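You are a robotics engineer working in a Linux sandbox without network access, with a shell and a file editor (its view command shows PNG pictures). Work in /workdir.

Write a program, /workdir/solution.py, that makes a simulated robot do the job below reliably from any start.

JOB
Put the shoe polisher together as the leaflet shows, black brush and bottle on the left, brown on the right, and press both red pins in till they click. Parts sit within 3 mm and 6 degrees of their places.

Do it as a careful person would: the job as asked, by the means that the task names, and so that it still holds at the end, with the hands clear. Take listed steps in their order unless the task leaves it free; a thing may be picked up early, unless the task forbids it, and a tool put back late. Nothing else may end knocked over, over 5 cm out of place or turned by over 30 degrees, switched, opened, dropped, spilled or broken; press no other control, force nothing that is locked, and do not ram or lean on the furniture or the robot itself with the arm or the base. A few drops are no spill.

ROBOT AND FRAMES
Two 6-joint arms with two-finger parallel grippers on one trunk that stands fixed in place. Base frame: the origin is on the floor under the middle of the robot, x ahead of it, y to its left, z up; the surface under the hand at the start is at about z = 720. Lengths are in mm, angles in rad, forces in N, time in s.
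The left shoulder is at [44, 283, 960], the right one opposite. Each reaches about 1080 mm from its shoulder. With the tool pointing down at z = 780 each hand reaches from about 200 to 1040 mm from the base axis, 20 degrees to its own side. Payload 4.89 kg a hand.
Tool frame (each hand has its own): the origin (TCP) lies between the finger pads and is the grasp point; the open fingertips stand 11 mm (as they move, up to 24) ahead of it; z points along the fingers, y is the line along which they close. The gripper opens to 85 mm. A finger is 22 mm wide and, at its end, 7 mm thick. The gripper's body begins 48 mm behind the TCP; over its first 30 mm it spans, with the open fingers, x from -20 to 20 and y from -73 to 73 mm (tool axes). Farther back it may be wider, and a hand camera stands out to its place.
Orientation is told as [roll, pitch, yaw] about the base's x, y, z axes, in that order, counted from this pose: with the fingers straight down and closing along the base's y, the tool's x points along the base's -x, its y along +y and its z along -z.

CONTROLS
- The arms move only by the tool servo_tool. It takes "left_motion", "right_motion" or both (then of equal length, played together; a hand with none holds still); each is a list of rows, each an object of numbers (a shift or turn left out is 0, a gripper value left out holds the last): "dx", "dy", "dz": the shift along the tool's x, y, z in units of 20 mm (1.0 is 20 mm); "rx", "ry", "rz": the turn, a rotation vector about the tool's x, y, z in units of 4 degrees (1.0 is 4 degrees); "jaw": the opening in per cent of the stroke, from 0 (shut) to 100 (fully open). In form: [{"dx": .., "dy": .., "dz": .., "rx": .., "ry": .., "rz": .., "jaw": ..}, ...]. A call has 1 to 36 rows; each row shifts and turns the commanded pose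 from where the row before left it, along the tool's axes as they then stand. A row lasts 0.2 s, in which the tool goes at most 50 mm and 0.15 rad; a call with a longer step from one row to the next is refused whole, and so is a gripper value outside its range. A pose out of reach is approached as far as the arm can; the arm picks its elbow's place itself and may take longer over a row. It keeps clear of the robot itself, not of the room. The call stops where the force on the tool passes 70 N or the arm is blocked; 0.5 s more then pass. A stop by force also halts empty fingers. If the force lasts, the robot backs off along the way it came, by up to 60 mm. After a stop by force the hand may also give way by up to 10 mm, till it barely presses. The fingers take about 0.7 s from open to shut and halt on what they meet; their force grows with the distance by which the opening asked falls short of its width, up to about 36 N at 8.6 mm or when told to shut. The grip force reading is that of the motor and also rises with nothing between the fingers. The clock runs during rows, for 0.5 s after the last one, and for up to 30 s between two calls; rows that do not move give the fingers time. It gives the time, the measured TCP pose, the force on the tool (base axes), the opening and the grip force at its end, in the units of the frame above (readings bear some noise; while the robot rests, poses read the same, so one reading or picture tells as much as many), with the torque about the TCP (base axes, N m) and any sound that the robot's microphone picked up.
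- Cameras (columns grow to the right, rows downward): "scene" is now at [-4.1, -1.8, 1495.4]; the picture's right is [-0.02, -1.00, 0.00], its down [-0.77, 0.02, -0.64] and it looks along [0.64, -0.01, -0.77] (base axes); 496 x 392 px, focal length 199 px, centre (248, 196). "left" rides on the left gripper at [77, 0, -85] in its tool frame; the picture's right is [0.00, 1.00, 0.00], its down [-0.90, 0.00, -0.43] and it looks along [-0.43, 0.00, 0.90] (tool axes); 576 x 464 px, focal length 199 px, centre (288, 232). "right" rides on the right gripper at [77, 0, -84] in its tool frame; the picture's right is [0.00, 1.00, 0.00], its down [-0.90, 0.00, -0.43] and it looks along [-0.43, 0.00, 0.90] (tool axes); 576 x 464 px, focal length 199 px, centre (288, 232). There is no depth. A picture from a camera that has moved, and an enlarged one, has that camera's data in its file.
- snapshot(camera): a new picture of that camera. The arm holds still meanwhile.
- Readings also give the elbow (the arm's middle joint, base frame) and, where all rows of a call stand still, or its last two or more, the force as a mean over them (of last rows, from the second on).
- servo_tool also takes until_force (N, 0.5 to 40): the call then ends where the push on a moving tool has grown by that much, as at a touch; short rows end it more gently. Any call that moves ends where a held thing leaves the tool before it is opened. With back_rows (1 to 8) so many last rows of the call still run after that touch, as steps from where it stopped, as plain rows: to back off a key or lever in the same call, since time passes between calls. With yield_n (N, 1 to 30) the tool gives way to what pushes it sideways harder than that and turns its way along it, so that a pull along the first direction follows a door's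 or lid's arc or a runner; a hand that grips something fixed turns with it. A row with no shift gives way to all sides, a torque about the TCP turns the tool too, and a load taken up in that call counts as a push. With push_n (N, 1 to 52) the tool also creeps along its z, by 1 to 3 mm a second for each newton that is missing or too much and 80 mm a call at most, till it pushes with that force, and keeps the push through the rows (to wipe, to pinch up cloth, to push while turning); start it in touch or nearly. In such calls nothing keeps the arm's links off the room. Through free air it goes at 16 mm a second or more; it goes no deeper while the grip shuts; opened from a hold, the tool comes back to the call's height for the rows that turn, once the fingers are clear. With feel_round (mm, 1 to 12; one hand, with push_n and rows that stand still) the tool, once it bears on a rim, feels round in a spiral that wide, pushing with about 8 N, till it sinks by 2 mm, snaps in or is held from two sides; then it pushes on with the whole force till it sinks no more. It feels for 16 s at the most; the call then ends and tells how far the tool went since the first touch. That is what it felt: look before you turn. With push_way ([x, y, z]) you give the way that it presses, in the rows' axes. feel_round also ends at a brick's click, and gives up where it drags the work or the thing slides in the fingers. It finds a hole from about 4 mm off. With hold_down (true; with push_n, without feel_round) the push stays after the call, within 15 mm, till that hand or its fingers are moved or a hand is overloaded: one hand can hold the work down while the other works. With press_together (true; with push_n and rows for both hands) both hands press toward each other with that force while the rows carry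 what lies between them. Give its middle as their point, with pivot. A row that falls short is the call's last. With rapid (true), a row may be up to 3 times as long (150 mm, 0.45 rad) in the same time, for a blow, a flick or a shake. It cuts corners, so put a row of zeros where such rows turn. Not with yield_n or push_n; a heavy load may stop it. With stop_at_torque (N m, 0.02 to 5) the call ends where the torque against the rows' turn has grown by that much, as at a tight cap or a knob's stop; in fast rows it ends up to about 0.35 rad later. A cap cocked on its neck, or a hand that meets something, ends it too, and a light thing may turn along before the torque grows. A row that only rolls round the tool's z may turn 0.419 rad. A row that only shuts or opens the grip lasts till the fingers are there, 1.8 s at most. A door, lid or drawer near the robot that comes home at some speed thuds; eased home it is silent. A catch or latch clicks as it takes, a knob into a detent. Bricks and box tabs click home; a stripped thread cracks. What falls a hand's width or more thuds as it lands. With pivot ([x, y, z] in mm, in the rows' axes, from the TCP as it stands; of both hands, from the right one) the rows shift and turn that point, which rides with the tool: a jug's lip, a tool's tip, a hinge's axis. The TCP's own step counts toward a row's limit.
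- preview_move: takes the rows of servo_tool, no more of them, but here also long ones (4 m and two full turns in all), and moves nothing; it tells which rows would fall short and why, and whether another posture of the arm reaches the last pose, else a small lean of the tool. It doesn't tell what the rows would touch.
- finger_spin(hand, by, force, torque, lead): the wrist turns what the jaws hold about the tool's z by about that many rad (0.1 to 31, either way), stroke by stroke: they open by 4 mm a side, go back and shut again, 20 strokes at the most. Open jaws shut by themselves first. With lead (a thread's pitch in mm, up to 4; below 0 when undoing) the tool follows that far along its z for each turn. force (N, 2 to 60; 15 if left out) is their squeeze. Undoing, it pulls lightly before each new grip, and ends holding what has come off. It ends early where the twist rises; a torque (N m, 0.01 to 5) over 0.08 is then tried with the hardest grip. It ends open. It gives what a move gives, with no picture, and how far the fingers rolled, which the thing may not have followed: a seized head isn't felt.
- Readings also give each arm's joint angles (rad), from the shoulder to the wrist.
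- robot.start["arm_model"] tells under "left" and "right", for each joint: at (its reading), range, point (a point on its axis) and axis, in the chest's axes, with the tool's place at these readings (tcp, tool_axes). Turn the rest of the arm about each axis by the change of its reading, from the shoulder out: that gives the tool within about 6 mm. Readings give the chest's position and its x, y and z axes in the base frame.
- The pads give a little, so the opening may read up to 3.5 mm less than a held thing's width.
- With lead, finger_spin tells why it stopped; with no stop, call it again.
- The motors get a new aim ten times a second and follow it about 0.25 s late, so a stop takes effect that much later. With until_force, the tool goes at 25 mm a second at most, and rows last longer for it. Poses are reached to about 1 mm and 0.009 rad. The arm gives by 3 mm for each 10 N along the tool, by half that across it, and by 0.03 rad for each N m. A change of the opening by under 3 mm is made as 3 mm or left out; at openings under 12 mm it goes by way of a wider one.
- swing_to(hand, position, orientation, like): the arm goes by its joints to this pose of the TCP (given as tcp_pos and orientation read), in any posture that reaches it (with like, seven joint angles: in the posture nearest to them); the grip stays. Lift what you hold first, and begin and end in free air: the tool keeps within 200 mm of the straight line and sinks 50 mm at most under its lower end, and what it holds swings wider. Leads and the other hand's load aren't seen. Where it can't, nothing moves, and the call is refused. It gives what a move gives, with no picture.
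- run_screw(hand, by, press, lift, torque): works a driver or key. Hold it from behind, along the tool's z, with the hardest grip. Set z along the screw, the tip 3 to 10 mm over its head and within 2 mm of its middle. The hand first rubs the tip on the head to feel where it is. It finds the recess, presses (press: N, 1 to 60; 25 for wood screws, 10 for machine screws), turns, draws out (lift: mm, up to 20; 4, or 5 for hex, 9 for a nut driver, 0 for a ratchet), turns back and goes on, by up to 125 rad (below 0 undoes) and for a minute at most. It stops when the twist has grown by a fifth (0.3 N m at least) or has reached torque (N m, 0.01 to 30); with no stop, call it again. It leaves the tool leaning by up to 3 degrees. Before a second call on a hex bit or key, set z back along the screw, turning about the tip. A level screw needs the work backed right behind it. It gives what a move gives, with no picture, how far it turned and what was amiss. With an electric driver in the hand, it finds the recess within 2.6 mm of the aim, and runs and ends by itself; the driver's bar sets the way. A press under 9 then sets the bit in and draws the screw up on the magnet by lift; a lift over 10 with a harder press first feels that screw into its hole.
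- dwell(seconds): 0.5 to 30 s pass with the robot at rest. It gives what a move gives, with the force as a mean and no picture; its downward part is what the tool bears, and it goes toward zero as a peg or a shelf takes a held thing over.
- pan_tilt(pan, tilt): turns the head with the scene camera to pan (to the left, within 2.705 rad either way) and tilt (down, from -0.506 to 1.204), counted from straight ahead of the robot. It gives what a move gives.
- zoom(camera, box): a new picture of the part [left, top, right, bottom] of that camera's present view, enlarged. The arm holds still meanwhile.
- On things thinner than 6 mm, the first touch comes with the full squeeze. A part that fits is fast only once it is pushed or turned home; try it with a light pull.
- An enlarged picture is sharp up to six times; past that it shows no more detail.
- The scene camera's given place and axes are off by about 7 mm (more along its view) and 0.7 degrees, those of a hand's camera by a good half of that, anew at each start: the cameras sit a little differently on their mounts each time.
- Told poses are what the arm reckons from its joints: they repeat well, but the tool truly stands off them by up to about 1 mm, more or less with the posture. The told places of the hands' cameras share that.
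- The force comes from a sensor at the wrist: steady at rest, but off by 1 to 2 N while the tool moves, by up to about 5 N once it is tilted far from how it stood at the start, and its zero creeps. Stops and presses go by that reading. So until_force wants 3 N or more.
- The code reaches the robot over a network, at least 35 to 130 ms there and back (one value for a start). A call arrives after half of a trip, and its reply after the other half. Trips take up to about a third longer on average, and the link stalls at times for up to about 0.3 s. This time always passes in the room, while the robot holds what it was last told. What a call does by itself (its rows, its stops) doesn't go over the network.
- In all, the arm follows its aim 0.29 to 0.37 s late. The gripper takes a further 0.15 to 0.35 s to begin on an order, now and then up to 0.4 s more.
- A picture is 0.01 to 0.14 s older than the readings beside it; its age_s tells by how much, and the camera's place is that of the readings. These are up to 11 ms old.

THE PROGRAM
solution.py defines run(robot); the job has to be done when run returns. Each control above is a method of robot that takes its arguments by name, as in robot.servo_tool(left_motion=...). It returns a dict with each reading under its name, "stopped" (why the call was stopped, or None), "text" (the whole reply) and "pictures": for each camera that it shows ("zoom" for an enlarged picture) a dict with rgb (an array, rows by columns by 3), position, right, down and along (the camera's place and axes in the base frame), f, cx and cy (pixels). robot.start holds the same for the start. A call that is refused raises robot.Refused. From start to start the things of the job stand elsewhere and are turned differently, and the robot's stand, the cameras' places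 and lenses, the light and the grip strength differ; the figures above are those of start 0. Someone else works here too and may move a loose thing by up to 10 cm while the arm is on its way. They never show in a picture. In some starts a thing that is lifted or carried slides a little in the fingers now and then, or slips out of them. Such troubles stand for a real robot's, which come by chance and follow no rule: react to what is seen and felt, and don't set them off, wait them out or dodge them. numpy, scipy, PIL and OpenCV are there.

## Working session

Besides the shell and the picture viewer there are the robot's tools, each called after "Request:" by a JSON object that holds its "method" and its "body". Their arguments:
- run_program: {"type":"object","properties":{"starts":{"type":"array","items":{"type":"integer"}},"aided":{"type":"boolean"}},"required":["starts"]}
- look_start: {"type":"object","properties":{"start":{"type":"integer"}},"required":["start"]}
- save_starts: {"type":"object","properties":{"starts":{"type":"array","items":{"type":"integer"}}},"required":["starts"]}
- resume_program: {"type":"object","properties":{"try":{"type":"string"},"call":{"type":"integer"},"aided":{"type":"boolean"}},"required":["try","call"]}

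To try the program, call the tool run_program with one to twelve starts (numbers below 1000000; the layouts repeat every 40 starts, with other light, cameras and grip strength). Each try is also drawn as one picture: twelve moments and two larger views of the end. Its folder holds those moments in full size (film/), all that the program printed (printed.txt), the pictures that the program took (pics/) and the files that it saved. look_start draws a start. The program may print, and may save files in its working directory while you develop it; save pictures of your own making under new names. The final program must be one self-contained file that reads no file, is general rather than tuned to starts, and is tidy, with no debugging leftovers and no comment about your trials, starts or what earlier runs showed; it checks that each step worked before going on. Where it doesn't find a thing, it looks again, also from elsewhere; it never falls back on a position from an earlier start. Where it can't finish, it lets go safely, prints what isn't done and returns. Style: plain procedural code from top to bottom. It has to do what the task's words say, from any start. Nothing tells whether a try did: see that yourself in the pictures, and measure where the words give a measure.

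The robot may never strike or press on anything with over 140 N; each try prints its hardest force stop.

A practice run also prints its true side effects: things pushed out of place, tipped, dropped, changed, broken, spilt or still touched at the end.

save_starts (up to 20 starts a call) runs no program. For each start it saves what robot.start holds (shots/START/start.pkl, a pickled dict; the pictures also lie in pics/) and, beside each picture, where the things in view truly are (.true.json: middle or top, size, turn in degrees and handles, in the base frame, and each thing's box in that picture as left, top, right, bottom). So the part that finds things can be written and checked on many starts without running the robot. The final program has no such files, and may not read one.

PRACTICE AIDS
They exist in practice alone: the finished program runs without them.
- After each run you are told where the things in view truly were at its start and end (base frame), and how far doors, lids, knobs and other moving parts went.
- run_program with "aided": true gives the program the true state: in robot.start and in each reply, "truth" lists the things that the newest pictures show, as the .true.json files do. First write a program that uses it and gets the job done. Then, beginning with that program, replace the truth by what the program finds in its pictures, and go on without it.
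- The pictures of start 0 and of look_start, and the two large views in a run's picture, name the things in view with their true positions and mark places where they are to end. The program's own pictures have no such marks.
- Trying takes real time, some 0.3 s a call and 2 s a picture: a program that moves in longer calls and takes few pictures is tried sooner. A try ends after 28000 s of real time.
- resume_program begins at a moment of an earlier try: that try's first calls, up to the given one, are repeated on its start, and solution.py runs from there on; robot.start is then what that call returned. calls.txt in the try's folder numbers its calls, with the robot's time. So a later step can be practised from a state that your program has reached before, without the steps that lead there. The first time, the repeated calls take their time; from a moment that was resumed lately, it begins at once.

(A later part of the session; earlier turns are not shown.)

```bash
cd /workdir; cat src/10_base.py src/15_shapes.py
```

```text
"""Assembles the shoe polisher in the leaflet's order.

Both hand cameras are calibrated on the polisher. Every part is found by fitting
its shape to pictures, gripped in a way that is checked against a model of the
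table, measured again in the fingers, fitted by feel and checked in its place.
Lengths are in mm, angles in rad unless a name says degrees.
"""
from functools import lru_cache
from itertools import product

import cv2
import numpy as np
from scipy.spatial import ConvexHull
from scipy.spatial.distance import cdist
from scipy.spatial.transform import Rotation

HANDS = ('left', 'right')
SIDE = {'left': 1, 'right': -1}
X, Y, Z = np.eye(3)
DOWN = np.diag([-1.0, 1.0, -1.0])

state = {}


# ---------------------------------------------------------------- geometry

def vec(*values):
    return np.array(values, float)


def unit(v):
    return v / np.maximum(np.linalg.norm(v, axis=-1, keepdims=True), 1e-9)


def turn(axis, degrees):
    return Rotation.from_rotvec(np.radians(degrees) * np.asarray(axis, float)).as_matrix()


def exp(rotvec):
    return Rotation.from_rotvec(rotvec).as_matrix()


def log(matrix):
    return Rotation.from_matrix(matrix).as_rotvec()


def swing(a, b):
    """The shortest rotation that takes direction a to direction b."""
    axis = np.cross(a, b)
    if np.linalg.norm(axis) < 1e-6:
        return np.eye(3) if a @ b > 0 else turn(unit(np.cross(a, vec(0.3, 0.5, 0.8))), 180)
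    return exp(unit(axis) * np.arctan2(np.linalg.norm(axis), a @ b))


def frame(position=(0, 0, 0), axes=np.eye(3)):
    pose = np.eye(4)
    pose[:3, :3], pose[:3, 3] = axes, position
    return pose


def inv(pose):
    return frame(-pose[:3, :3].T @ pose[:3, 3], pose[:3, :3].T)


def apply(pose, points):
    return np.asarray(points, float) @ pose[:3, :3].T + pose[:3, 3]


def shifted(pose, shift):
    return frame(pose[:3, 3] + shift, pose[:3, :3])


def degrees_between(a, b):
    return np.degrees(np.arccos(np.clip(unit(a) @ unit(b), -1, 1)))


# ---------------------------------------------------------------- shapes

# Ranges of log(red / green), log(blue / green) and log(brightness) in a picture that is balanced on the mat.
COLOURS = {
    'green': ((-3, -0.2), (-1, -0.03), (-4, 2)),
    'red': ((0.75, 4), (-0.6, 0.3), (-2, 2)),
    'yellow': ((-0.05, 0.45), (-4, -0.55), (-1.2, 2)),
    'black': ((-0.3, 0.2), (-0.3, 0.2), (-5, -0.75)),
    'grey': ((-0.12, 0.12), (-0.15, 0.09), (-2.5, 0.1)),
    'brown': ((0.32, 0.8), (-0.9, -0.15), (-3, 0.1)),
    'white': ((-0.11, 0.12), (-0.27, 0.03), (-0.5, 2)),
    'wood': ((0.1, 0.33), (-0.6, -0.18), (-0.8, 2)),
    'blue': ((-2, -0.2), (0.27, 2), (-3, 2)),
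    'metal': ((-0.12, 0.13), (-0.22, 0.08), (-0.5, 2)),
}
MAT_COLOUR = vec(95, 115, 135)
# Marks for how well a shape fits the pictures.
FAIR, SURE = 0.5, 0.68
SLAB_ANGLES = np.radians(np.arange(0, 180, 15))
SLABS = np.vstack([np.c_[np.cos(SLAB_ANGLES), np.sin(SLAB_ANGLES), 0 * SLAB_ANGLES], Z])
SPOKES = np.array([turn(Z, angle) @ X + sign * Z for angle in range(15, 360, 30) for sign in (1, -1)])
ALONG_Y = turn(X, -90)


def block(centre, half, colour='black', radius=0.0, axes=np.eye(3)):
    """A box rounded about its z. One without height is only a line drawn on a face."""
    return {'pose': frame(centre, axes), 'half': vec(*half), 'radius': radius, 'colour': list(COLOURS).index(colour)}


def rod(low, high, radius, colour='black', base=np.eye(4)):
    return block(apply(base, Z * (low + high) / 2), (radius, radius, abs(high - low) / 2), colour, radius, base[:3, :3])


def outline(piece, spacing):
    """Points round a block's waist with their outward normals and the length that each stands for."""
    radius, core = piece['radius'], piece['half'][:2] - piece['radius']
    rows = []
    for quarter in range(4):
        normal = turn(Z, 90 * quarter)[:2, 0]
        ahead = vec(-normal[1], normal[0])
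        length = 2 * abs(core @ ahead)
        count = int(np.ceil(length / spacing - 0.3)) + (length > 1)
        rows += [[*(normal * (abs(core @ normal) + radius) + ahead * length * ((k + 0.5) / count - 0.5)),
                  *normal, length / count] for k in range(count)]
        count = int(np.ceil(1.57 * radius / spacing)) + 2 * (radius > 0)
        for k in range(count):
            spoke = turn(Z, 90 * (quarter + (k + 0.5) / count))[:2, 0]
            rows.append([*(core * (normal + ahead) + radius * spoke), *spoke, 1.57 * radius / count])
    rows = np.array(rows)
    return np.c_[rows[:, :2], 0 * rows[:, 0]], np.c_[rows[:, 2:4], 0 * rows[:, 0]], rows[:, 4]


def levels(half, spacing):
    count = int(np.ceil(2 * half / spacing))
    return (np.arange(count) + 0.5) * 2 * half / max(count, 1) - half


def block_edges(piece, spacing):
    """Rows of point, tangent and the normals of the two faces that meet there."""
    height = piece['half'][2]
    points, normals, _ = outline(piece, spacing if height else spacing / 2)
    up = np.tile(Z, (len(points), 1))
    tangents = np.cross(up, normals)
    if height == 0:
        return np.stack([points, tangents, up, up], 1)
    rows = [np.stack([points + sign * height * up, tangents, normals, sign * up], 1) for sign in (1, -1)]
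    radius, core = piece['radius'], piece['half'] - piece['radius']
    sweep = 10 if radius else 90
    for angle in np.arange(sweep / 2, 360, sweep):
        spoke, before, after = (turn(Z, angle + part * sweep)[:, 0] for part in (0, -0.5, 0.5))
        rows += [[[core * np.sign(spoke) + radius * spoke + Z * z, Z, before, after]] for z in levels(height, spacing)]
    return np.vstack(rows)


def block_skin(piece, spacing):
    """Surface points, their normals and the area that each stands for."""
    (points, normals, lengths), half = outline(piece, spacing), piece['half']
    heights = levels(half[2], spacing)
    rows = [np.c_[points + Z * z, normals, lengths * 2 * half[2] / len(heights)] for z in heights]
    face = np.array([[x, y, 0] for x in levels(half[0], spacing) for y in levels(half[1], spacing)])
    area = 4 * half[0] * half[1] / len(face)
    face = face[np.linalg.norm(np.maximum(abs(face[:, :2]) - half[:2] + piece['radius'], 0), axis=1) <= piece['radius']]
    rows += [np.c_[face + sign * half[2] * Z, np.tile([0, 0, sign, area], (len(face), 1))] for sign in (1, -1)]
    return np.vstack(rows)


def solids(blocks, pose=np.eye(4)):
    """Each block as the space between 13 pairs of planes."""
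    blocks = [piece for piece in blocks if piece['half'][2] > 0]
    places = np.array([pose @ piece['pose'] for piece in blocks])
    half = np.array([piece['half'] for piece in blocks])
    radius = np.array([[piece['radius']] for piece in blocks])
    axes = places[:, :3, :3].transpose(0, 2, 1)
    corners = (half - radius * (1, 1, 0))[:, None] * np.sign(SPOKES) + radius[:, None] * SPOKES * (1, 1, 0)
    return {'centre': places[:, :3, 3], 'normals': SLABS @ axes, 'support': (half - radius) @ abs(SLABS).T + radius,
            'corners': corners @ axes + places[:, None, :3, 3], 'size': np.linalg.norm(half, axis=1)}


def join(groups):
    return {key: np.concatenate([group[key] for group in groups]) for key in groups[0]}


def slab_distance(across):
    side, end = across[..., :-1].max(-1), across[..., -1]
    return np.where((side > 0) & (end > 0), np.hypot(side, end), np.maximum(side, end))


def distances(group, points):
    """How far each point is from each solid; below zero inside."""
    offsets = np.einsum('nkj,nj->nk', group['normals'], group['centre'])
    across = (points @ group['normals'].reshape(-1, 3).T).reshape(len(points), *offsets.shape) - offsets
    return slab_distance(abs(across) - group['support'])


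def distance(group, points):
    return distances(group, points).min(1)


def cloud(points):
    """Points in small bunches, for a quick test against solids."""
    bunches = [points]
    while len(bunches[0]) > 40:
        bunches = [half for bunch in bunches
                   for half in np.array_split(bunch[np.argsort(bunch[:, np.ptp(bunch, axis=0).argmax()])], 2)]
    bunches = np.array([np.resize(bunch, bunches[0].shape) for bunch in bunches])
    middles = (bunches.max(1) + bunches.min(1)) / 2
    return {'bunches': bunches, 'middles': middles, 'radii': np.linalg.norm(bunches - middles[:, None], axis=2).max(1)}


def clearance(group, points, pose, within):
    """The least distance of a cloud at a pose from the solids, but no more than `within`."""
    middles = apply(pose, points['middles'])
    near = (cdist(middles, group['centre']) - points['radii'][:, None]).min(0) < group['size'] + within
    group = {key: values[near] for key, values in group.items()}
    bunch, solid = np.nonzero(distances(group, middles) - points['radii'][:, None] < within)
    offsets = apply(pose, points['bunches'][bunch]) - group['centre'][solid, None]
    across = abs(offsets @ group['normals'][solid].transpose(0, 2, 1)) - group['support'][solid, None]
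    return float(slab_distance(across).min(initial=within))


def hidden(group, points, eye):
    """Which points lie behind a solid as seen from the eye."""
    rays, centres = points - eye, group['centre'] - eye
    closest = np.clip(rays @ centres.T / (rays ** 2).sum(1)[:, None], 0, 1)[..., None] * rays[:, None]
    ray, solid = np.nonzero(np.linalg.norm(closest - centres, axis=2) < group['size'])
    normals = group['normals'][solid]
    pace = np.einsum('nkj,nj->nk', normals, rays[ray])
    pace = np.where(abs(pace) < 1e-6, 1e-6, pace)
    middle, half = np.einsum('nkj,nj->nk', normals, centres[solid]) / pace, (group['support'][solid] - 0.4) / abs(pace)
    enter, leave = (middle - half).max(1), (middle + half).min(1)
    return np.bincount(ray, (leave > enter) & (enter < 1) & (enter > 0), len(points)) > 0


def shape(blocks, spacing, rests=(np.eye(3),), bevel=0.0, **facts):
    """What looking and planning need to know of a thing made of blocks; rests are the ways it can lie.

    It is told by the colours of its first `telltale` blocks, may stand turned by `sway` degrees either way,
    and counts as found from the mark `least` on.
    """
    edges, skin = [], []
    for piece in blocks:
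        others = [other for other in blocks if other is not piece and other['half'][2] > 0]
        axes, flat = piece['pose'][:3, :3], piece['half'][2] == 0
        rows = block_edges(piece, spacing) @ axes.T
        rows[:, 0] += piece['pose'][:3, 3]
        edges.append(rows[distance(solids(others), rows[:, 0]) > 1.1] if others and not flat else rows)
        if not flat:
            rows = block_skin(piece, spacing)
            rows = np.c_[apply(piece['pose'], rows[:, :3]), rows[:, 3:6] @ axes.T, rows[:, 6],
                         np.full(len(rows), piece['colour'])]
            skin.append(rows[distance(solids(others), rows[:, :3]) > 0.1] if others else rows)
    edges, skin = np.vstack(edges), np.vstack(skin)
    hull = np.vstack([edges[:, 0], skin[:, :3]])
    edges[:, 0] -= bevel * (edges[:, 2] + edges[:, 3]) * ((edges[:, 2] * edges[:, 3]).sum(1) < 0.5)[:, None]
    rng = np.random.default_rng(0)
    return {'telltale': 1, 'sway': 180, 'least': FAIR, **facts, 'blocks': blocks, 'edges': edges, 'skin': skin,
            'hull': hull[ConvexHull(hull).vertices], 'cloud': cloud(hull),
            'few edges': rng.permutation(edges)[:250].astype(np.float32),
            'few skin': rng.permutation(skin)[:170].astype(np.float32),
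            'rests': [frame(-Z * (hull @ axes[2]).min(), axes) for axes in rests],
            'size': np.linalg.norm(hull, axis=1).max()}


# The polisher's own frame is the frame of the whole job: origin on the mat under its middle, y along the shaft.
SHAFT_HEIGHT, COLLAR, SHAFT_END = 66.0, 74.0, 179.5
PIN_HOLE, WELL, SOCKET = vec(0, 166.5, 71.8), vec(0, 29, 96.1), vec(62, 116, 30)
GUARD_MIDDLE = vec(-24, 0, 61)
MAT = block((-10, 0, -4.5), (180, 450, 4.5))
PLATE = block((0, 0, 6), (80, 175, 6), 'grey', 18)
TABLE = block((0, 0, -59), (1500, 1500, 50))


def ring_shape(radius, thickness, colour, spacing, foot, hub=0):
    half, faces = thickness / 2, [frame(axes=turn(X, angle)) for angle in (0, 180)]
    blocks = [rod(-half, half, radius, colour)] + [rod(-half - 0.2, half + 0.2, hub, 'wood')] * (hub > 0)
    blocks += [rod(half, half, circle, base=face) for face in faces for circle in (6.3, hub) if circle]
    return shape(blocks, spacing, (ALONG_Y, np.eye(3)), 0.25, kind='ring', radius=radius, thickness=thickness, foot=foot)


def cradle(form, pose):
    """The wooden frame round the foot of a ring that stands on its rim, as a list of solids."""
    if form['kind'] != 'ring' or abs(pose[2, 2]) > 0.5 or pose[2, 3] > form['radius'] + 5:
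        return []
    ahead = unit(np.cross(pose[:3, 2], Z))
    return [solids([block((*pose[:2, 3], form['foot'][2]), form['foot'], axes=np.c_[ahead, np.cross(Z, ahead), Z])])]


def bottle_shape(colour):
    return shape([rod(-37, -24, 17, colour), rod(-24, 4, 17, 'white'), rod(4, 16, 17, colour),
                  rod(16, 37.5, 10, colour)], 7, (np.eye(3), ALONG_Y), 0.25, kind='bottle', telltale=2)


def guard_shape():
    bends = np.array([[0, 0, 18], [0, 0, 86], [-7.5, 0, 99], [-22, 0, 106], [-52.3, 0, 106]]) - GUARD_MIDDLE
    plates = [block((a + b) / 2, (1.8, 43.8, np.linalg.norm(b - a) / 2), 'green', axes=swing(Z, unit(b - a)))
              for a, b in zip(bends, bends[1:])]
    return shape(plates + [block(vec(0, 0, 9) - GUARD_MIDDLE, (4, 30, 9), 'green'),
                           block(vec(-38.3, 0, 114.6) - GUARD_MIDDLE, (7, 18, 7), 'green')], 10,
                 (turn(Y, -65), np.eye(3), turn(Y, 90), turn(X, 90), turn(X, -90)), kind='guard')


def polisher_shape():
    blocks = [block((0, 0, 54), (55, 60, 42), 'green', 15), PLATE]
    for side in (1, -1):
        shaft = frame(Z * SHAFT_HEIGHT, turn(X, -90 * side))
        blocks += [rod(60, 63, 20, 'metal', shaft), rod(63, COLLAR, 13, 'metal', shaft),
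                   rod(COLLAR, SHAFT_END - 3, 6, 'metal', shaft), rod(SHAFT_END, SHAFT_END, 3.3, base=shaft),
                   block(SOCKET * (1, side, 0) + Z * 21, (10.8, 36.8, 9), 'metal'),
                   block(SOCKET * (1, side, 1), (4.5, 30.5, 0)), rod(0, 0, 2.4, base=frame(PIN_HOLE * (1, side, 1))),
                   rod(0, 0, 17.5, base=frame(WELL * (1, side, 1))), rod(0, 0, 23, base=frame(WELL * (1, side, 1)))]
    return shape(blocks, 11, kind='polisher', sway=40)


def gripper_shape(opening):
    """The hand in its tool frame, as blocks."""
    tip, inner = fingertip(opening), opening / 2
    blocks = [block((0, 0, -75), (20, 42, 27)), rod(-250, -102, 39), block((82, 0, -101), (18, 15, 17)),
              block((45, 0, -108), (20, 15, 8)), block((-42, 0, -103), (13, 20, 19))]
    for side in (1, -1):
        blocks += [block((0, side * (inner + 3.5), tip - 18.75), (11, 3.5, 18.75)),
                   block((0, side * (inner + 10.2), tip - 22), (11, 3.3, 16)),
                   block((0, side * (inner + 17), tip - 48), (15, 14, 10)),
                   block((0, side * (inner / 2 + 36), tip / 2 - 74), (19.5, 15 + inner / 8, tip / 2 + 16))]
    return blocks


def fingertip(opening):
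    """How far the fingertips stand ahead of the TCP."""
    return np.sqrt(57.15 ** 2 - (opening / 2 - 5.2) ** 2) - 32.3


SHAPES = {
    'polisher': polisher_shape(),
    'flange': ring_shape(19, 8, 'metal', 5, (23, 11, 5)),
    'black brush': ring_shape(44.5, 30, 'black', 8, (35, 22, 5), 22),
    'brown brush': ring_shape(44.5, 30, 'brown', 8, (35, 22, 5), 22),
    'spacer': ring_shape(13, 16, 'yellow', 5, (17, 15, 3)),
    'buff': ring_shape(43, 22, 'white', 8, (34, 18, 4)),
    'pin': shape([rod(-8, 8, 7, 'red'), rod(-27.5, -8, 1.75, 'metal')], 3, (ALONG_Y, turn(X, 180)), 0.25, kind='pin'),
    'black bottle': bottle_shape('black'),
    'brown bottle': bottle_shape('brown'),
    'guard': guard_shape(),
    'post': shape([rod(-11, 11, 7.5, 'wood'), rod(11, 11, 2.4)], 4, kind='fixture'),
    'stand': shape([block((0, 0, 0), (10.5, 36.5, 8), 'wood'), block((0, 0, 8), (4.7, 30.7, 0))], 7, kind='fixture'),
    'bowl': shape([rod(0, 25, 64, 'blue'), rod(-25, 0, 52, 'blue')], 14, kind='fixture', least=0.3),
    'nail brush': shape([block((0, 0, 12), (18, 50, 8), 'red', 5), block((0, 0, -8), (15, 46, 12))], 10, kind='fixture'),
    'leaflet': shape([block((0, 0, 0), (152, 210, 1.5), 'white')], 24, (turn(Y, -60),), kind='fixture', sway=20),
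}
```

```bash
cd /workdir; cat src/20_motion.py src/30_fit.py
```

```text
# ---------------------------------------------------------------- arm

SHOULDER = vec(60, 420, 960)
WRIST_OFFSET, UPPER_ARM, FOREARM, WRIST_LINK, TOOL_LENGTH = 134, 425, 392, 100, 242


def posture(hand, pose):
    """The wrist's roll and the places of the arm's joints for a tool pose, or None if it is out of easy reach."""
    mirror, base = vec(1, SIDE[hand], 1), state['base'][hand]
    pose = base @ pose
    along, across = pose[:3, 2] * mirror, pose[:3, 0] * mirror
    wrist = pose[:3, 3] * mirror - TOOL_LENGTH * along
    offset = wrist - SHOULDER
    radius = np.hypot(offset[0], offset[1])
    if radius < 210 or wrist[0] < 190 or wrist[1] < -300:
        return None
    bearing = np.arctan2(offset[1], offset[0]) + np.arcsin(WRIST_OFFSET / radius)
    ahead, normal = vec(np.cos(bearing), np.sin(bearing), 0), vec(-np.sin(bearing), np.cos(bearing), 0)
    if abs(along @ normal) > 0.9:
        return None
    link = unit((along @ ahead) * Z - along[2] * ahead)
    knuckle = wrist - WRIST_LINK * link + WRIST_OFFSET * normal
    out, up = (knuckle - SHOULDER) @ ahead, knuckle[2] - SHOULDER[2]
    span = np.hypot(out, up)
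    roll = np.arctan2(np.linalg.det([link, across, along]), -link @ across)
    if not 230 < span < UPPER_ARM + FOREARM - 8 or out < 60 or abs(roll) > 2.97:
        return None
    lift = np.arctan2(up, out) + np.arccos((UPPER_ARM ** 2 + span ** 2 - FOREARM ** 2) / (2 * UPPER_ARM * span))
    elbow = SHOULDER + UPPER_ARM * (np.cos(lift) * ahead + np.sin(lift) * Z)
    joints = np.vstack([wrist, wrist - WRIST_LINK * link, np.linspace(knuckle, elbow, 5)]) * mirror
    return {'roll': roll, 'bearing': bearing, 'joints': apply(inv(base), joints)}


def tool(hand):
    """The measured pose of a tool."""
    reply = state['reply']
    axes = Rotation.from_euler('xyz', reply[hand + '_orientation']).as_matrix() @ DOWN
    return inv(state['base'][hand]) @ frame(reply[hand + '_tcp_pos'], axes)


def gap(hand):
    return state['reply'][hand + '_finger_gap']


def other_hand(hand):
    return HANDS[1 - HANDS.index(hand)]


def arm_solids(hand):
    arm = posture(hand, tool(hand))
    links = [solids([block(joint, (55, 55, 55), radius=55) for joint in arm['joints']])] if arm else []
    return join([solids(gripper_shape(gap(hand)), tool(hand))] + links)


def between(hand, start, end, step=35.0):
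    """Poses on the straight way from start to end; the wrist rolls the way its joint allows."""
    lean = [log(swing(-Z, pose[:3, 2])) for pose in (start, end)]
    upright = [exp(-tilt) @ pose[:3, :3] @ DOWN for tilt, pose in zip(lean, (start, end))]
    yaw = [np.arctan2(axes[1, 0], axes[0, 0]) for axes in upright]
    spin = (yaw[1] - yaw[0] + np.pi) % (2 * np.pi) - np.pi
    arms = [posture(hand, pose) for pose in (start, end)]
    if all(arms):
        wanted = SIDE[hand] * sum(sign * (arm['roll'] + arm['bearing']) for sign, arm in zip((-1, 1), arms))
        spin += 2 * np.pi * np.round((wanted - spin) / (2 * np.pi))
    shift = end[:3, 3] - start[:3, 3]
    angle = np.degrees(np.hypot(spin, np.linalg.norm(lean[1] - lean[0])))
    count = int(np.ceil(max(np.linalg.norm(shift) / step, angle / 7, 0.5)))
    return [frame(start[:3, 3] + t * shift,
                  exp(lean[0] + t * (lean[1] - lean[0])) @ exp(Z * (yaw[0] + t * spin)) @ DOWN)
            for t in np.arange(1, count + 1) / count]


def play(hand, poses, opening=None, **options):
    """Runs the tool through closely spaced poses and keeps track of its commanded pose."""
    for first in range(0, len(poses), 36):
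        rows, start = [], state['aim'][hand]
        aim = start
        for pose in poses[first:first + 36]:
            step = inv(aim) @ pose
            values = [*step[:3, 3] / 20, *np.degrees(log(step[:3, :3])) / 4]
            rows.append(dict(zip(('dx', 'dy', 'dz', 'rx', 'ry', 'rz'), (round(float(v), 5) for v in values))))
            aim = pose
        if opening is not None:
            rows[0]['jaw'] = float(np.clip(opening / 0.85, 0, 100))
        reply = state['reply'] = state['robot'].servo_tool(**{hand + '_motion': rows}, **options)
        state['heard'] += reply['text'].lower()
        now = tool(hand)
        if reply['stopped'] or 'push_n' in options:
            way = unit(aim[:3, 3] - start[:3, 3])
            on_line = shifted(start, way * (way @ (now[:3, 3] - start[:3, 3])))
            straight = 'push_n' not in options and np.allclose(on_line[:3, :3], now[:3, :3], atol=0.03)
            state['aim'][hand] = on_line if straight and np.linalg.norm(on_line - now) < 2.5 else now
            return reply['stopped']
        if np.linalg.norm(reply[hand + '_contact_force']) < 4:
            miss, twist = now[:3, 3] - aim[:3, 3], log(now[:3, :3] @ aim[:3, :3].T)
            aim = frame(aim[:3, 3] + miss - np.clip(miss, -0.55, 0.55),
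                        exp(twist - np.clip(twist, -0.005, 0.005)) @ aim[:3, :3])
        state['aim'][hand] = aim
    return None


def move(hand, *targets, step=35.0, opening=None, rest=0, **options):
    """Goes through the target poses in straight lines; returns why it stopped early, if it did."""
    poses = [state['aim'][hand]]
    for target in targets:
        poses += between(hand, poses[-1], target, step)
    return play(hand, poses[1:] + poses[-1:] * rest, opening, **options)


def set_jaw(hand, opening):
    play(hand, [state['aim'][hand]] * (3 + int(abs(opening - gap(hand)) / 22)), opening)


# ---------------------------------------------------------------- pictures

EDGE_BINS = 8
SLOPE_UNIT = 4000


def likeness(rgb):
    """For each colour, how well every pixel fits it, from -1 to 1."""
    bluish = (rgb[..., 2] > 1.25 * rgb[..., 0] + 3) & (rgb[..., 2] > 1.08 * rgb[..., 1])
    mat = np.median(rgb[bluish], 0) if bluish.mean() > 0.04 else MAT_COLOUR
    red, green, blue = cv2.split(cv2.GaussianBlur(rgb, (0, 0), 0.8) * (MAT_COLOUR / mat).astype(np.float32) + 6)
    traits = np.log(red / green), np.log(blue / green), np.log((red + green + blue) / 360)
    return np.array([np.clip(np.min([np.minimum(trait - low, high - trait) / softness for trait, (low, high), softness
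                                     in zip(traits, ranges, (0.04, 0.04, 0.2))], 0), -1, 1)
                     for ranges in COLOURS.values()], np.float16)


def develop(camera, picture, scale=1.0):
    """Turns a picture into a view: its camera, its colours, its gradients and its edge strength by direction."""
    axes = np.array([picture['right'], picture['down'], picture['along']]).T
    rgb = cv2.resize(np.asarray(picture['rgb'], np.float32), None, fx=scale, fy=scale, interpolation=cv2.INTER_AREA)
    soft = cv2.GaussianBlur(np.sqrt(rgb + 4), (0, 0), 1.0)
    slope = [cv2.Sobel(soft, -1, *order, ksize=1, scale=0.5) for order in ((1, 0), (0, 1))]
    xx, xy, yy = ((slope[a] * slope[b]).sum(2) for a, b in ((0, 0), (0, 1), (1, 1)))
    across = [np.sqrt(np.maximum(c * c * xx + 2 * c * s * xy + s * s * yy, 0))
              for c, s in ((float(np.cos(a)), float(np.sin(a))) for a in np.arange(EDGE_BINS) * np.pi / EDGE_BINS)]
    edges = [np.clip((across[k] - 2 * across[k - EDGE_BINS // 2] - 0.1) / 0.4, 0, 1) for k in range(EDGE_BINS)]
    return {'camera': camera, 'told': frame(picture['position'], Rotation.from_matrix(axes).as_matrix()),
            'f': scale * picture['f'], 'centre': scale * vec(picture['cx'], picture['cy']) - 0.5,
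            'limit': vec(*rgb.shape[1::-1]) - 1, 'slope': [(SLOPE_UNIT * layer).astype(np.int16) for layer in slope],
            'edges': np.array(edges, np.float16), 'colours': likeness(rgb), 'screens': []}


def viewpoint(view):
    return inv(state['base'][view['camera']]) @ view['told'] @ state['mount'][view['camera']]


def project(view, points):
    """Pixels of points that are given in the camera's frame."""
    return view['centre'] + view['f'] * points[..., :2] / np.maximum(points[..., 2:], 1)


def in_picture(view, pixels, margin=3):
    return ((pixels > margin) & (pixels < view['limit'] - margin)).all(-1)


def lookup(maps, layer, pixels):
    columns, rows = (np.clip(np.rint(pixels[..., k]), 0, maps.shape[2 - k] - 1).astype(int) for k in (0, 1))
    return maps[layer, rows, columns].astype(np.float32)


def blurred(maps, sigma):
    return np.array([cv2.GaussianBlur(layer.astype(np.float32), (0, 0), sigma) for layer in maps])


def showing(edges, eyes):
    """Edges that show from an eye: outlines, and sharp creases between two faces that are seen."""
    first, second = (eyes @ edges[:, k].T > (edges[:, k] * edges[:, 0]).sum(1) for k in (2, 3))
    smooth = abs((edges[:, 2] * edges[:, 3]).sum(-1) - 0.9) < 0.095
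    return (first != second) | (first & second & ~smooth)


def edge_normals(points, tangents):
    """Directions across edges in the picture, from points and tangents in the camera's frame."""
    along = tangents[..., :2] * points[..., 2:] - points[..., :2] * tangents[..., 2:]
    return unit(along[..., ::-1] * (-1, 1))


def edge_bins(normals):
    return np.rint(np.arctan2(normals[..., 1], normals[..., 0]) * EDGE_BINS / np.pi).astype(int) % EDGE_BINS


def visible_edges(form, pose, view, others):
    """The edges of a shape at a pose that nothing hides in this view."""
    camera = viewpoint(view)
    eye = camera[:3, 3]
    edges = form['edges'][showing(form['edges'], apply(inv(pose), eye))]
    points = apply(pose, edges[:, 0])
    seen = apply(inv(camera), points)
    free = in_picture(view, project(view, seen)) & (seen[:, 2] > 25)
    screens = join([solids(form['blocks'], pose)] + others + view['screens'])
    free[free] = ~hidden(screens, points[free], eye)
    return edges[free]


# ---------------------------------------------------------------- fitting shapes to edges

def best_shift(view, pixels, normals, span):
    """The shift in the picture, up to span pixels, that lays an outline on the most edges."""
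    step = max(1.0, span / 24)
    steps = np.arange(-span, span + 0.1, step)
    shifts = np.stack(np.meshgrid(steps, steps), -1).reshape(-1, 2)
    hits = lookup(blurred(view['edges'], 1.2 * step), edge_bins(normals), pixels + shifts[:, None]).mean(1)
    return shifts[np.argmax(hits * (1 - 0.15 * ((shifts / span) ** 2).sum(1)))]


def nearest_edges(view, pixels, normals, reach):
    """For each point, how far along its normal the likeliest edge lies, and whether there is one."""
    spread = np.linspace(-1, 1, 25)
    probes = (pixels[:, None] + (reach[:, None] * spread)[..., None] * normals[:, None]).astype(np.float32)
    dx, dy = (cv2.remap(layer, probes[..., 0], probes[..., 1], cv2.INTER_CUBIC) / SLOPE_UNIT for layer in view['slope'])
    nx, ny = normals[:, 0, None, None], normals[:, 1, None, None]
    across, along = np.linalg.norm(dx * nx + dy * ny, axis=2), np.linalg.norm(dy * nx - dx * ny, axis=2)
    before, here, after = across[:, :-2], across[:, 1:-1], across[:, 2:]
    peaks = (here > before) & (here >= after) & (here > 0.13) & (here > 1.5 * along[:, 1:-1])
    pick = np.arange(len(pixels)), (peaks * np.minimum(here, 0.8) * np.exp(-1.2 * spread[1:-1] ** 2)).argmax(1)
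    fraction = 0.5 * (before - after)[pick] / np.minimum((before - 2 * here + after)[pick], -1e-6)
    return reach * (spread[1:-1][pick[1]] + np.clip(fraction, -1, 1) / 12), peaks[pick]


def nudge(values):
    return frame(values[:3], exp(np.radians(values[3:6])))


def fit(form, pose, views, doubt, others=(), span=0.0, reaches=(3, 2, 1.2, 0.8), basis=np.eye(4), mount_doubt=None):
    """Moves a shape till its edges lie on those in the views.

    doubt tells how far the pose may be off, in mm and degrees about the basis (a frame of the shape).
    With span, each view is first searched that many mm around. With mount_doubt the camera's seat is
    fitted as well. Returns the pose, the share of edge points that found their edge, and the seat's change.
    """
    doubt = np.maximum(np.r_[doubt, mount_doubt or ()], 1e-3)
    values, support = np.zeros(len(doubt)), 0.0
    cameras = [inv(viewpoint(view)) for view in views]

    def moved(x):
        return pose @ basis @ nudge(x) @ inv(basis), nudge(x[6:]) if mount_doubt else np.eye(4)

    def misses(x):
        placed, seat = moved(x)
        return np.concatenate([((project(view, apply(inv(seat) @ camera @ placed, points)) - targets) * weights).sum(1)
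                               for view, camera, points, targets, weights in matches])

    for stage, reach in enumerate(reaches):
        placed, seat = moved(values)
        matches, total = [], 0
        for view, camera in zip(views, cameras):
            edges = visible_edges(form, placed, view, list(others))
            if len(edges) < 6:
                continue
            into = inv(seat) @ camera @ placed
            seen = apply(into, edges[:, 0])
            pixels, normals = project(view, seen), edge_normals(seen, edges[:, 1] @ into[:3, :3].T)
            scale = view['f'] / seen[:, 2]
            if span and stage == 0:
                pixels = pixels + best_shift(view, pixels, normals, span * np.median(scale))
            offsets, found = nearest_edges(view, pixels, normals, np.maximum(reach * scale, 2.0))
            weights = normals / np.maximum(0.3 * reach * scale, 0.5)[:, None]
            matches.append((view, camera, edges[found, 0], (pixels + offsets[:, None] * normals)[found], weights[found]))
            total += len(edges)
        if total == 0:
            return pose, 0.0, np.eye(4)
        for _ in range(2):
            miss = misses(values)
            slopes = np.stack([(misses(values + 1e-3 * step) - miss) / 1e-3 for step in np.eye(len(values))], 1)
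            change = np.zeros(len(values))
            for repeat in range(8):
                trust = 0.25 / (1 + (miss + slopes @ change) ** 2) if repeat else np.full(len(miss), 0.1)
                change = -np.linalg.solve(slopes.T @ (slopes * trust[:, None]) + np.diag(doubt ** -2),
                                          slopes.T @ (trust * miss) + values / doubt ** 2)
            values = values + change
        support = np.sum(abs(misses(values)) < 2) / total
    placed, seat = moved(values)
    return placed, support, seat
```

```bash
cd /workdir; cat src/35_search.py
```

```text
# ---------------------------------------------------------------- searching

def over(piece, points):
    return (abs(points[..., :2] - piece['pose'][:2, 3]) < piece['half'][:2]).all(-1)


def ground(points):
    """The height of what lies under points: the polisher's plate, the mat or the table."""
    return np.where(over(PLATE, points), 12.0, np.where(over(MAT, points), 0.0, -9.0))


def sharpness(view, point):
    """Pixels for each mm at a point, or 0 where the view doesn't hold it."""
    camera = viewpoint(view)
    seen = apply(inv(camera), point)
    covered = view['screens'] and hidden(join(view['screens']), point[None], camera[:3, 3])[0]
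    return view['f'] / seen[2] if seen[2] > 25 and in_picture(view, project(view, seen)) and not covered else 0.0


def open_pixels(view, others):
    """Where in a view no known thing is; what is flat doesn't count."""
    mask = np.ones(view['edges'].shape[1:], np.uint8)
    into = inv(viewpoint(view))
    for group in others + view['screens']:
        for corners in group['corners'][group['corners'][..., 2].max(1) > 15]:
            seen = apply(into, corners)
            if (seen[:, 2] > 8).sum() > 2:
                pixels = np.clip(project(view, seen[seen[:, 2] > 8]), -8000, 8000)
                cv2.fillConvexPoly(mask, cv2.convexHull(np.rint(pixels).astype(np.int32)), 0)
    return mask.astype(np.float32)


def evidence(form, view, others, spot):
    """A view's colours and edges round a spot, without the known things, at two scales that suit the shape."""
    into = inv(viewpoint(view))
    seen = apply(into, spot)
    size = form['size'] * view['f'] / max(seen[2], 60)
    low, high = (np.clip(project(view, seen) + sign * 3 * size, 0, view['limit'] - 8).astype(int) for sign in (-1, 1))
    window = np.s_[low[1]:high[1] + 8, low[0]:high[0] + 8]
    mask, shrink = open_pixels(view, others)[window], min(1.0, 45 / size)
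    colours, edges = (np.array([cv2.resize(layer[window] * mask, None, fx=shrink, fy=shrink, interpolation=cv2.INTER_AREA)
                                for layer in layers]) for layers in (view['colours'], view['edges']))
    scales = []
    for sigma in (max(0.09 * size * shrink, 1.3), max(0.03 * size * shrink, 0.8)):
        lines = blurred(edges, sigma)
        lines = np.clip((lines - 0.6 * lines.mean(0)) * (1 + sigma), 0, 1)
        scales.append([np.pad(maps, ((0, 0), (1, 1), (1, 1))) for maps in (blurred(colours, sigma), lines)])
    return {'into': into, 'f': view['f'] * shrink, 'centre': (view['centre'] - low + 0.5) * shrink + 0.5, 'scales': scales}


def rate(form, poses, clues, scale):
    """How well a shape at each of many poses explains the colours and edges."""
    skin, edges = form['few skin'], form['few edges']
    total = np.zeros(len(poses))
    for clue in clues:
        colours, lines = clue['scales'][scale]
        placed = (clue['into'] @ poses).astype(np.float32)
        axes, origins = placed[:, :3, :3].transpose(0, 2, 1), placed[:, None, :3, 3]
        eyes = -(origins @ placed[:, :3, :3])
        facing = np.maximum((unit(eyes[:, 0]) @ skin[:, 3:6].T), 0) * skin[:, 6]
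        shades = lookup(colours, skin[:, 7].astype(int), project(clue, skin[:, :3] @ axes + origins))
        total += (facing * shades).sum(1) / (0.5 * facing.sum(1) + skin[:, 6].sum() / 8)
        which, edge = np.nonzero(showing(edges, eyes[:, 0]))
        seen, tangents = ((edges[:, k] @ axes)[which, edge] for k in (0, 1))
        seen += origins[which, 0]
        hits = lookup(lines, edge_bins(edge_normals(seen, tangents)), project(clue, seen))
        total += 2 * np.bincount(which, hits, len(poses)) / np.maximum(np.bincount(which, None, len(poses)), 1)
    return total / len(clues)


def jostle(poses, mm, degrees, rng):
    """Copies of poses, each shifted and turned at random; mm and degrees are the spreads along x, y, z."""
    moved = poses.copy()
    moved[:, :3, 3] += rng.normal(0, 1, (len(poses), 3)) * mm
    moved[:, :3, :3] = exp(np.radians(rng.normal(0, 1, (len(poses), 3)) * degrees)) @ poses[:, :3, :3]
    return moved


def best_poses(form, spot, clues, rng):
    """The poses near a spot that explain the views best: many tries, of which the better ones are refined."""
    size, count, leans = form['size'], 900, form['kind'] == 'guard'
    floor = 0.0 if form['kind'] == 'polisher' else ground(spot)
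    tries = []
    for rest in form['rests']:
        poses = np.tile(shifted(rest, vec(*spot[:2], floor)), (count, 1, 1))
        poses[:, :3, :3] = exp(np.radians(form['sway']) * rng.uniform(-1, 1, (count, 1)) * Z) @ rest[:3, :3]
        poses = jostle(poses, vec(0.25, 0.25, 0) * size, 0, rng)
        if leans:
            poses[::2] = jostle(poses[::2], 0, vec(18, 18, 0), rng)
            poses[::2, 2, 3] = floor - (poses[::2, 2, :3] @ form['hull'].T).min(1)
        tries.append(poses[np.argsort(-rate(form, poses, clues, 0))[:40 // len(form['rests'])]])
    poses = np.vstack(tries)
    for stage, spread in enumerate((1, 1, 0.7, 0.7, 0.5, 0.5, 0.35, 0.25, 0.2, 0.12, 0.08)):
        free = leans or stage > 5 and form['kind'] in ('ring', 'pin')
        brood = jostle(np.repeat(poses, 24, 0), spread * size * vec(0.12, 0.12, 0.08 * free),
                       spread * vec(7 * free, 7 * free, min(12, form['sway'] / 6)), rng).reshape(-1, 24, 4, 4)
        brood[:, 0] = poses
        scores = rate(form, brood.reshape(-1, 4, 4), clues, int(stage > 5)).reshape(-1, 24)
        order = np.argsort(-scores.max(1))[:max(int(0.75 * len(poses)), 4)]
        poses = brood[order, scores[order].argmax(1)]
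    return poses[:2]


def colour_marks(form, pose, views, others):
    """The share of a shape's visible skin that has its colour, and of the space just round it that hasn't."""
    skin = form['few skin']
    points, normals = apply(pose, skin[:, :3]), skin[:, 3:6] @ pose[:3, :3].T
    screens = others + cradle(form, pose) + [solids([TABLE])]
    inside, outside, witnesses = np.full(2, 1e-6), vec(0.24, 0.3), 0
    for view in views:
        camera = viewpoint(view)
        weights = np.maximum((unit(camera[:3, 3] - points) * normals).sum(1), 0) * skin[:, 6]
        seen = apply(inv(camera), points)
        pixels = project(view, seen)
        free = in_picture(view, pixels) & (seen[:, 2] > 25) & (weights > 0)
        free[free] = ~hidden(join(screens + view['screens']), points[free], camera[:3, 3])
        shades = (lookup(view['colours'], skin[free, 7].astype(int), pixels[free]) + 1) / 2
        inside += weights[free] @ shades, weights[free].sum()
        if weights[free].sum() > 0.25 * weights.sum():
            witnesses += 1
            contour = cv2.convexHull(project(view, apply(inv(camera) @ pose, form['hull'])).astype(np.float32))[:, 0]
            contour = np.linspace(contour, np.roll(contour, 1, 0), 4, endpoint=False)
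            lengths = np.linalg.norm(contour[1] - contour[0], axis=1) / np.ptp(contour[0], axis=0).max()
            spokes = contour - pixels.mean(0)
            halo = contour + 0.15 * spokes + 2 * unit(spokes)
            weights = lengths * in_picture(view, halo) * lookup(open_pixels(view, others)[None], 0, halo)
            outside += (weights * (1 - lookup(view['colours'], form['blocks'][0]['colour'], halo)) / 2).sum(), weights.sum()
    return (inside[0] / inside[1], outside[0] / outside[1]) if witnesses >= min(2, len(views)) else (0.0, 0.0)


def settle(form, pose, views, others, doubt, span=0.0, basis=np.eye(4), wide=False):
    """Fits a shape from a rough pose, if wide from a very rough one; returns the pose and a mark from 0 to 1."""
    screens, reach = others + cradle(form, pose), np.clip(form['size'] / 12, 2, 4)
    if wide:
        pose = fit(form, pose, views, 3 * np.asarray(doubt), screens, span, form['size'] / vec(5, 5, 7, 7, 10, 14), basis)[0]
    pose, support, _ = fit(form, pose, views, doubt, screens, span * (not wide), (reach, reach, 0.7 * reach, 1.2, 0.9), basis)
    inside, outside = colour_marks(form, pose, views, others)
    return pose, float(np.sqrt(support * inside * outside))


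def best_fit(fits):
    return max(fits, key=lambda pair: pair[1])


def colour_votes(form, views, others, spots):
    """For a grid of spots, how much more the views show the shape's colours there than round about."""
    votes, maps = np.zeros(spots.shape[:2]), []
    for view in views:
        mask = open_pixels(view, others)
        sigma = 0.2 * form['size'] * view['f'] / max(np.linalg.norm(viewpoint(view)[:3, 3] - spots, axis=2).min(), 150)
        shades = [mask * (view['colours'][piece['colour']] + 1) / 2 for piece in form['blocks'][:form['telltale']]]
        maps.append(blurred([mask] + shades, np.clip(sigma, 1, 14)))
    for rest in form['rests'][:2]:
        points = spots + (ground(spots) + rest[2, 3])[..., None] * Z
        sums = np.zeros((1 + form['telltale'], *votes.shape))
        for view, layers in zip(views, maps):
            seen = apply(inv(viewpoint(view)), points)
            pixels = project(view, seen)
            sums += [lookup(layers, k, pixels) * in_picture(view, pixels) * (seen[..., 2] > 25) for k in range(len(layers))]
        votes = np.maximum(votes, form['telltale'] * sums[1:].min(0) / (sums[0] + 0.7))
    return votes - 0.8 * cv2.GaussianBlur(votes, (0, 0), 6)


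def seek(form, views, others, low, high, count=1):
    """Looks for things of one shape between two corners on the table; returns (pose, mark), the best first."""
    rng = np.random.default_rng(len(views))
    step = max(form['size'] / 4, 4.0)
    spots = np.stack(np.meshgrid(np.arange(low[0], high[0], step), np.arange(low[1], high[1], step), 0.0), -1)[:, :, 0]
    untried = np.ones(spots.shape[:2], bool)
    found, known = [], list(others)
    votes = colour_votes(form, views, known, spots)
    for _ in range(2 * count + 5):
        peak = np.unravel_index((votes * untried).argmax(), votes.shape)
        if votes[peak] * untried[peak] < 0.07 or sum(mark > SURE for _, mark in found) >= count:
            break
        untried &= np.linalg.norm(spots - spots[peak], axis=2) > form['size']
        spot = spots[peak] + form['rests'][0][:3, 3]
        near = sorted((view for view in views if sharpness(view, spot)), key=lambda view: -sharpness(view, spot))[:4]
        if not near:
            continue
        clues, pose, mark = [evidence(form, view, known, spot) for view in near], None, -1.0
        for again in range(4):
            tries = best_poses(form, pose[:3, 3] if again % 2 else spot, clues, rng)
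            pose, mark = best_fit([(pose, mark)] + [settle(form, start, near, known, (4, 4, 4, 6, 6, 6), wide=wide)
                                                    for start in tries for wide in (False, True)])
            if not (0.2 < mark < 0.9 if form['kind'] == 'guard' else 0.35 < mark < 0.6 and not again):
                break
        points = apply(pose, form['few skin'][:, :3])
        clash = known and (distance(join(known), points) < 0.5).mean() > 0.25
        if mark > form['least'] and not clash and -14 < points[:, 2].min() < 30:
            found.append((pose, mark))
            known.append(solids(form['blocks'], pose))
            votes = colour_votes(form, views, known, spots)
    return sorted(found, key=lambda pair: -pair[1])[:count]
```

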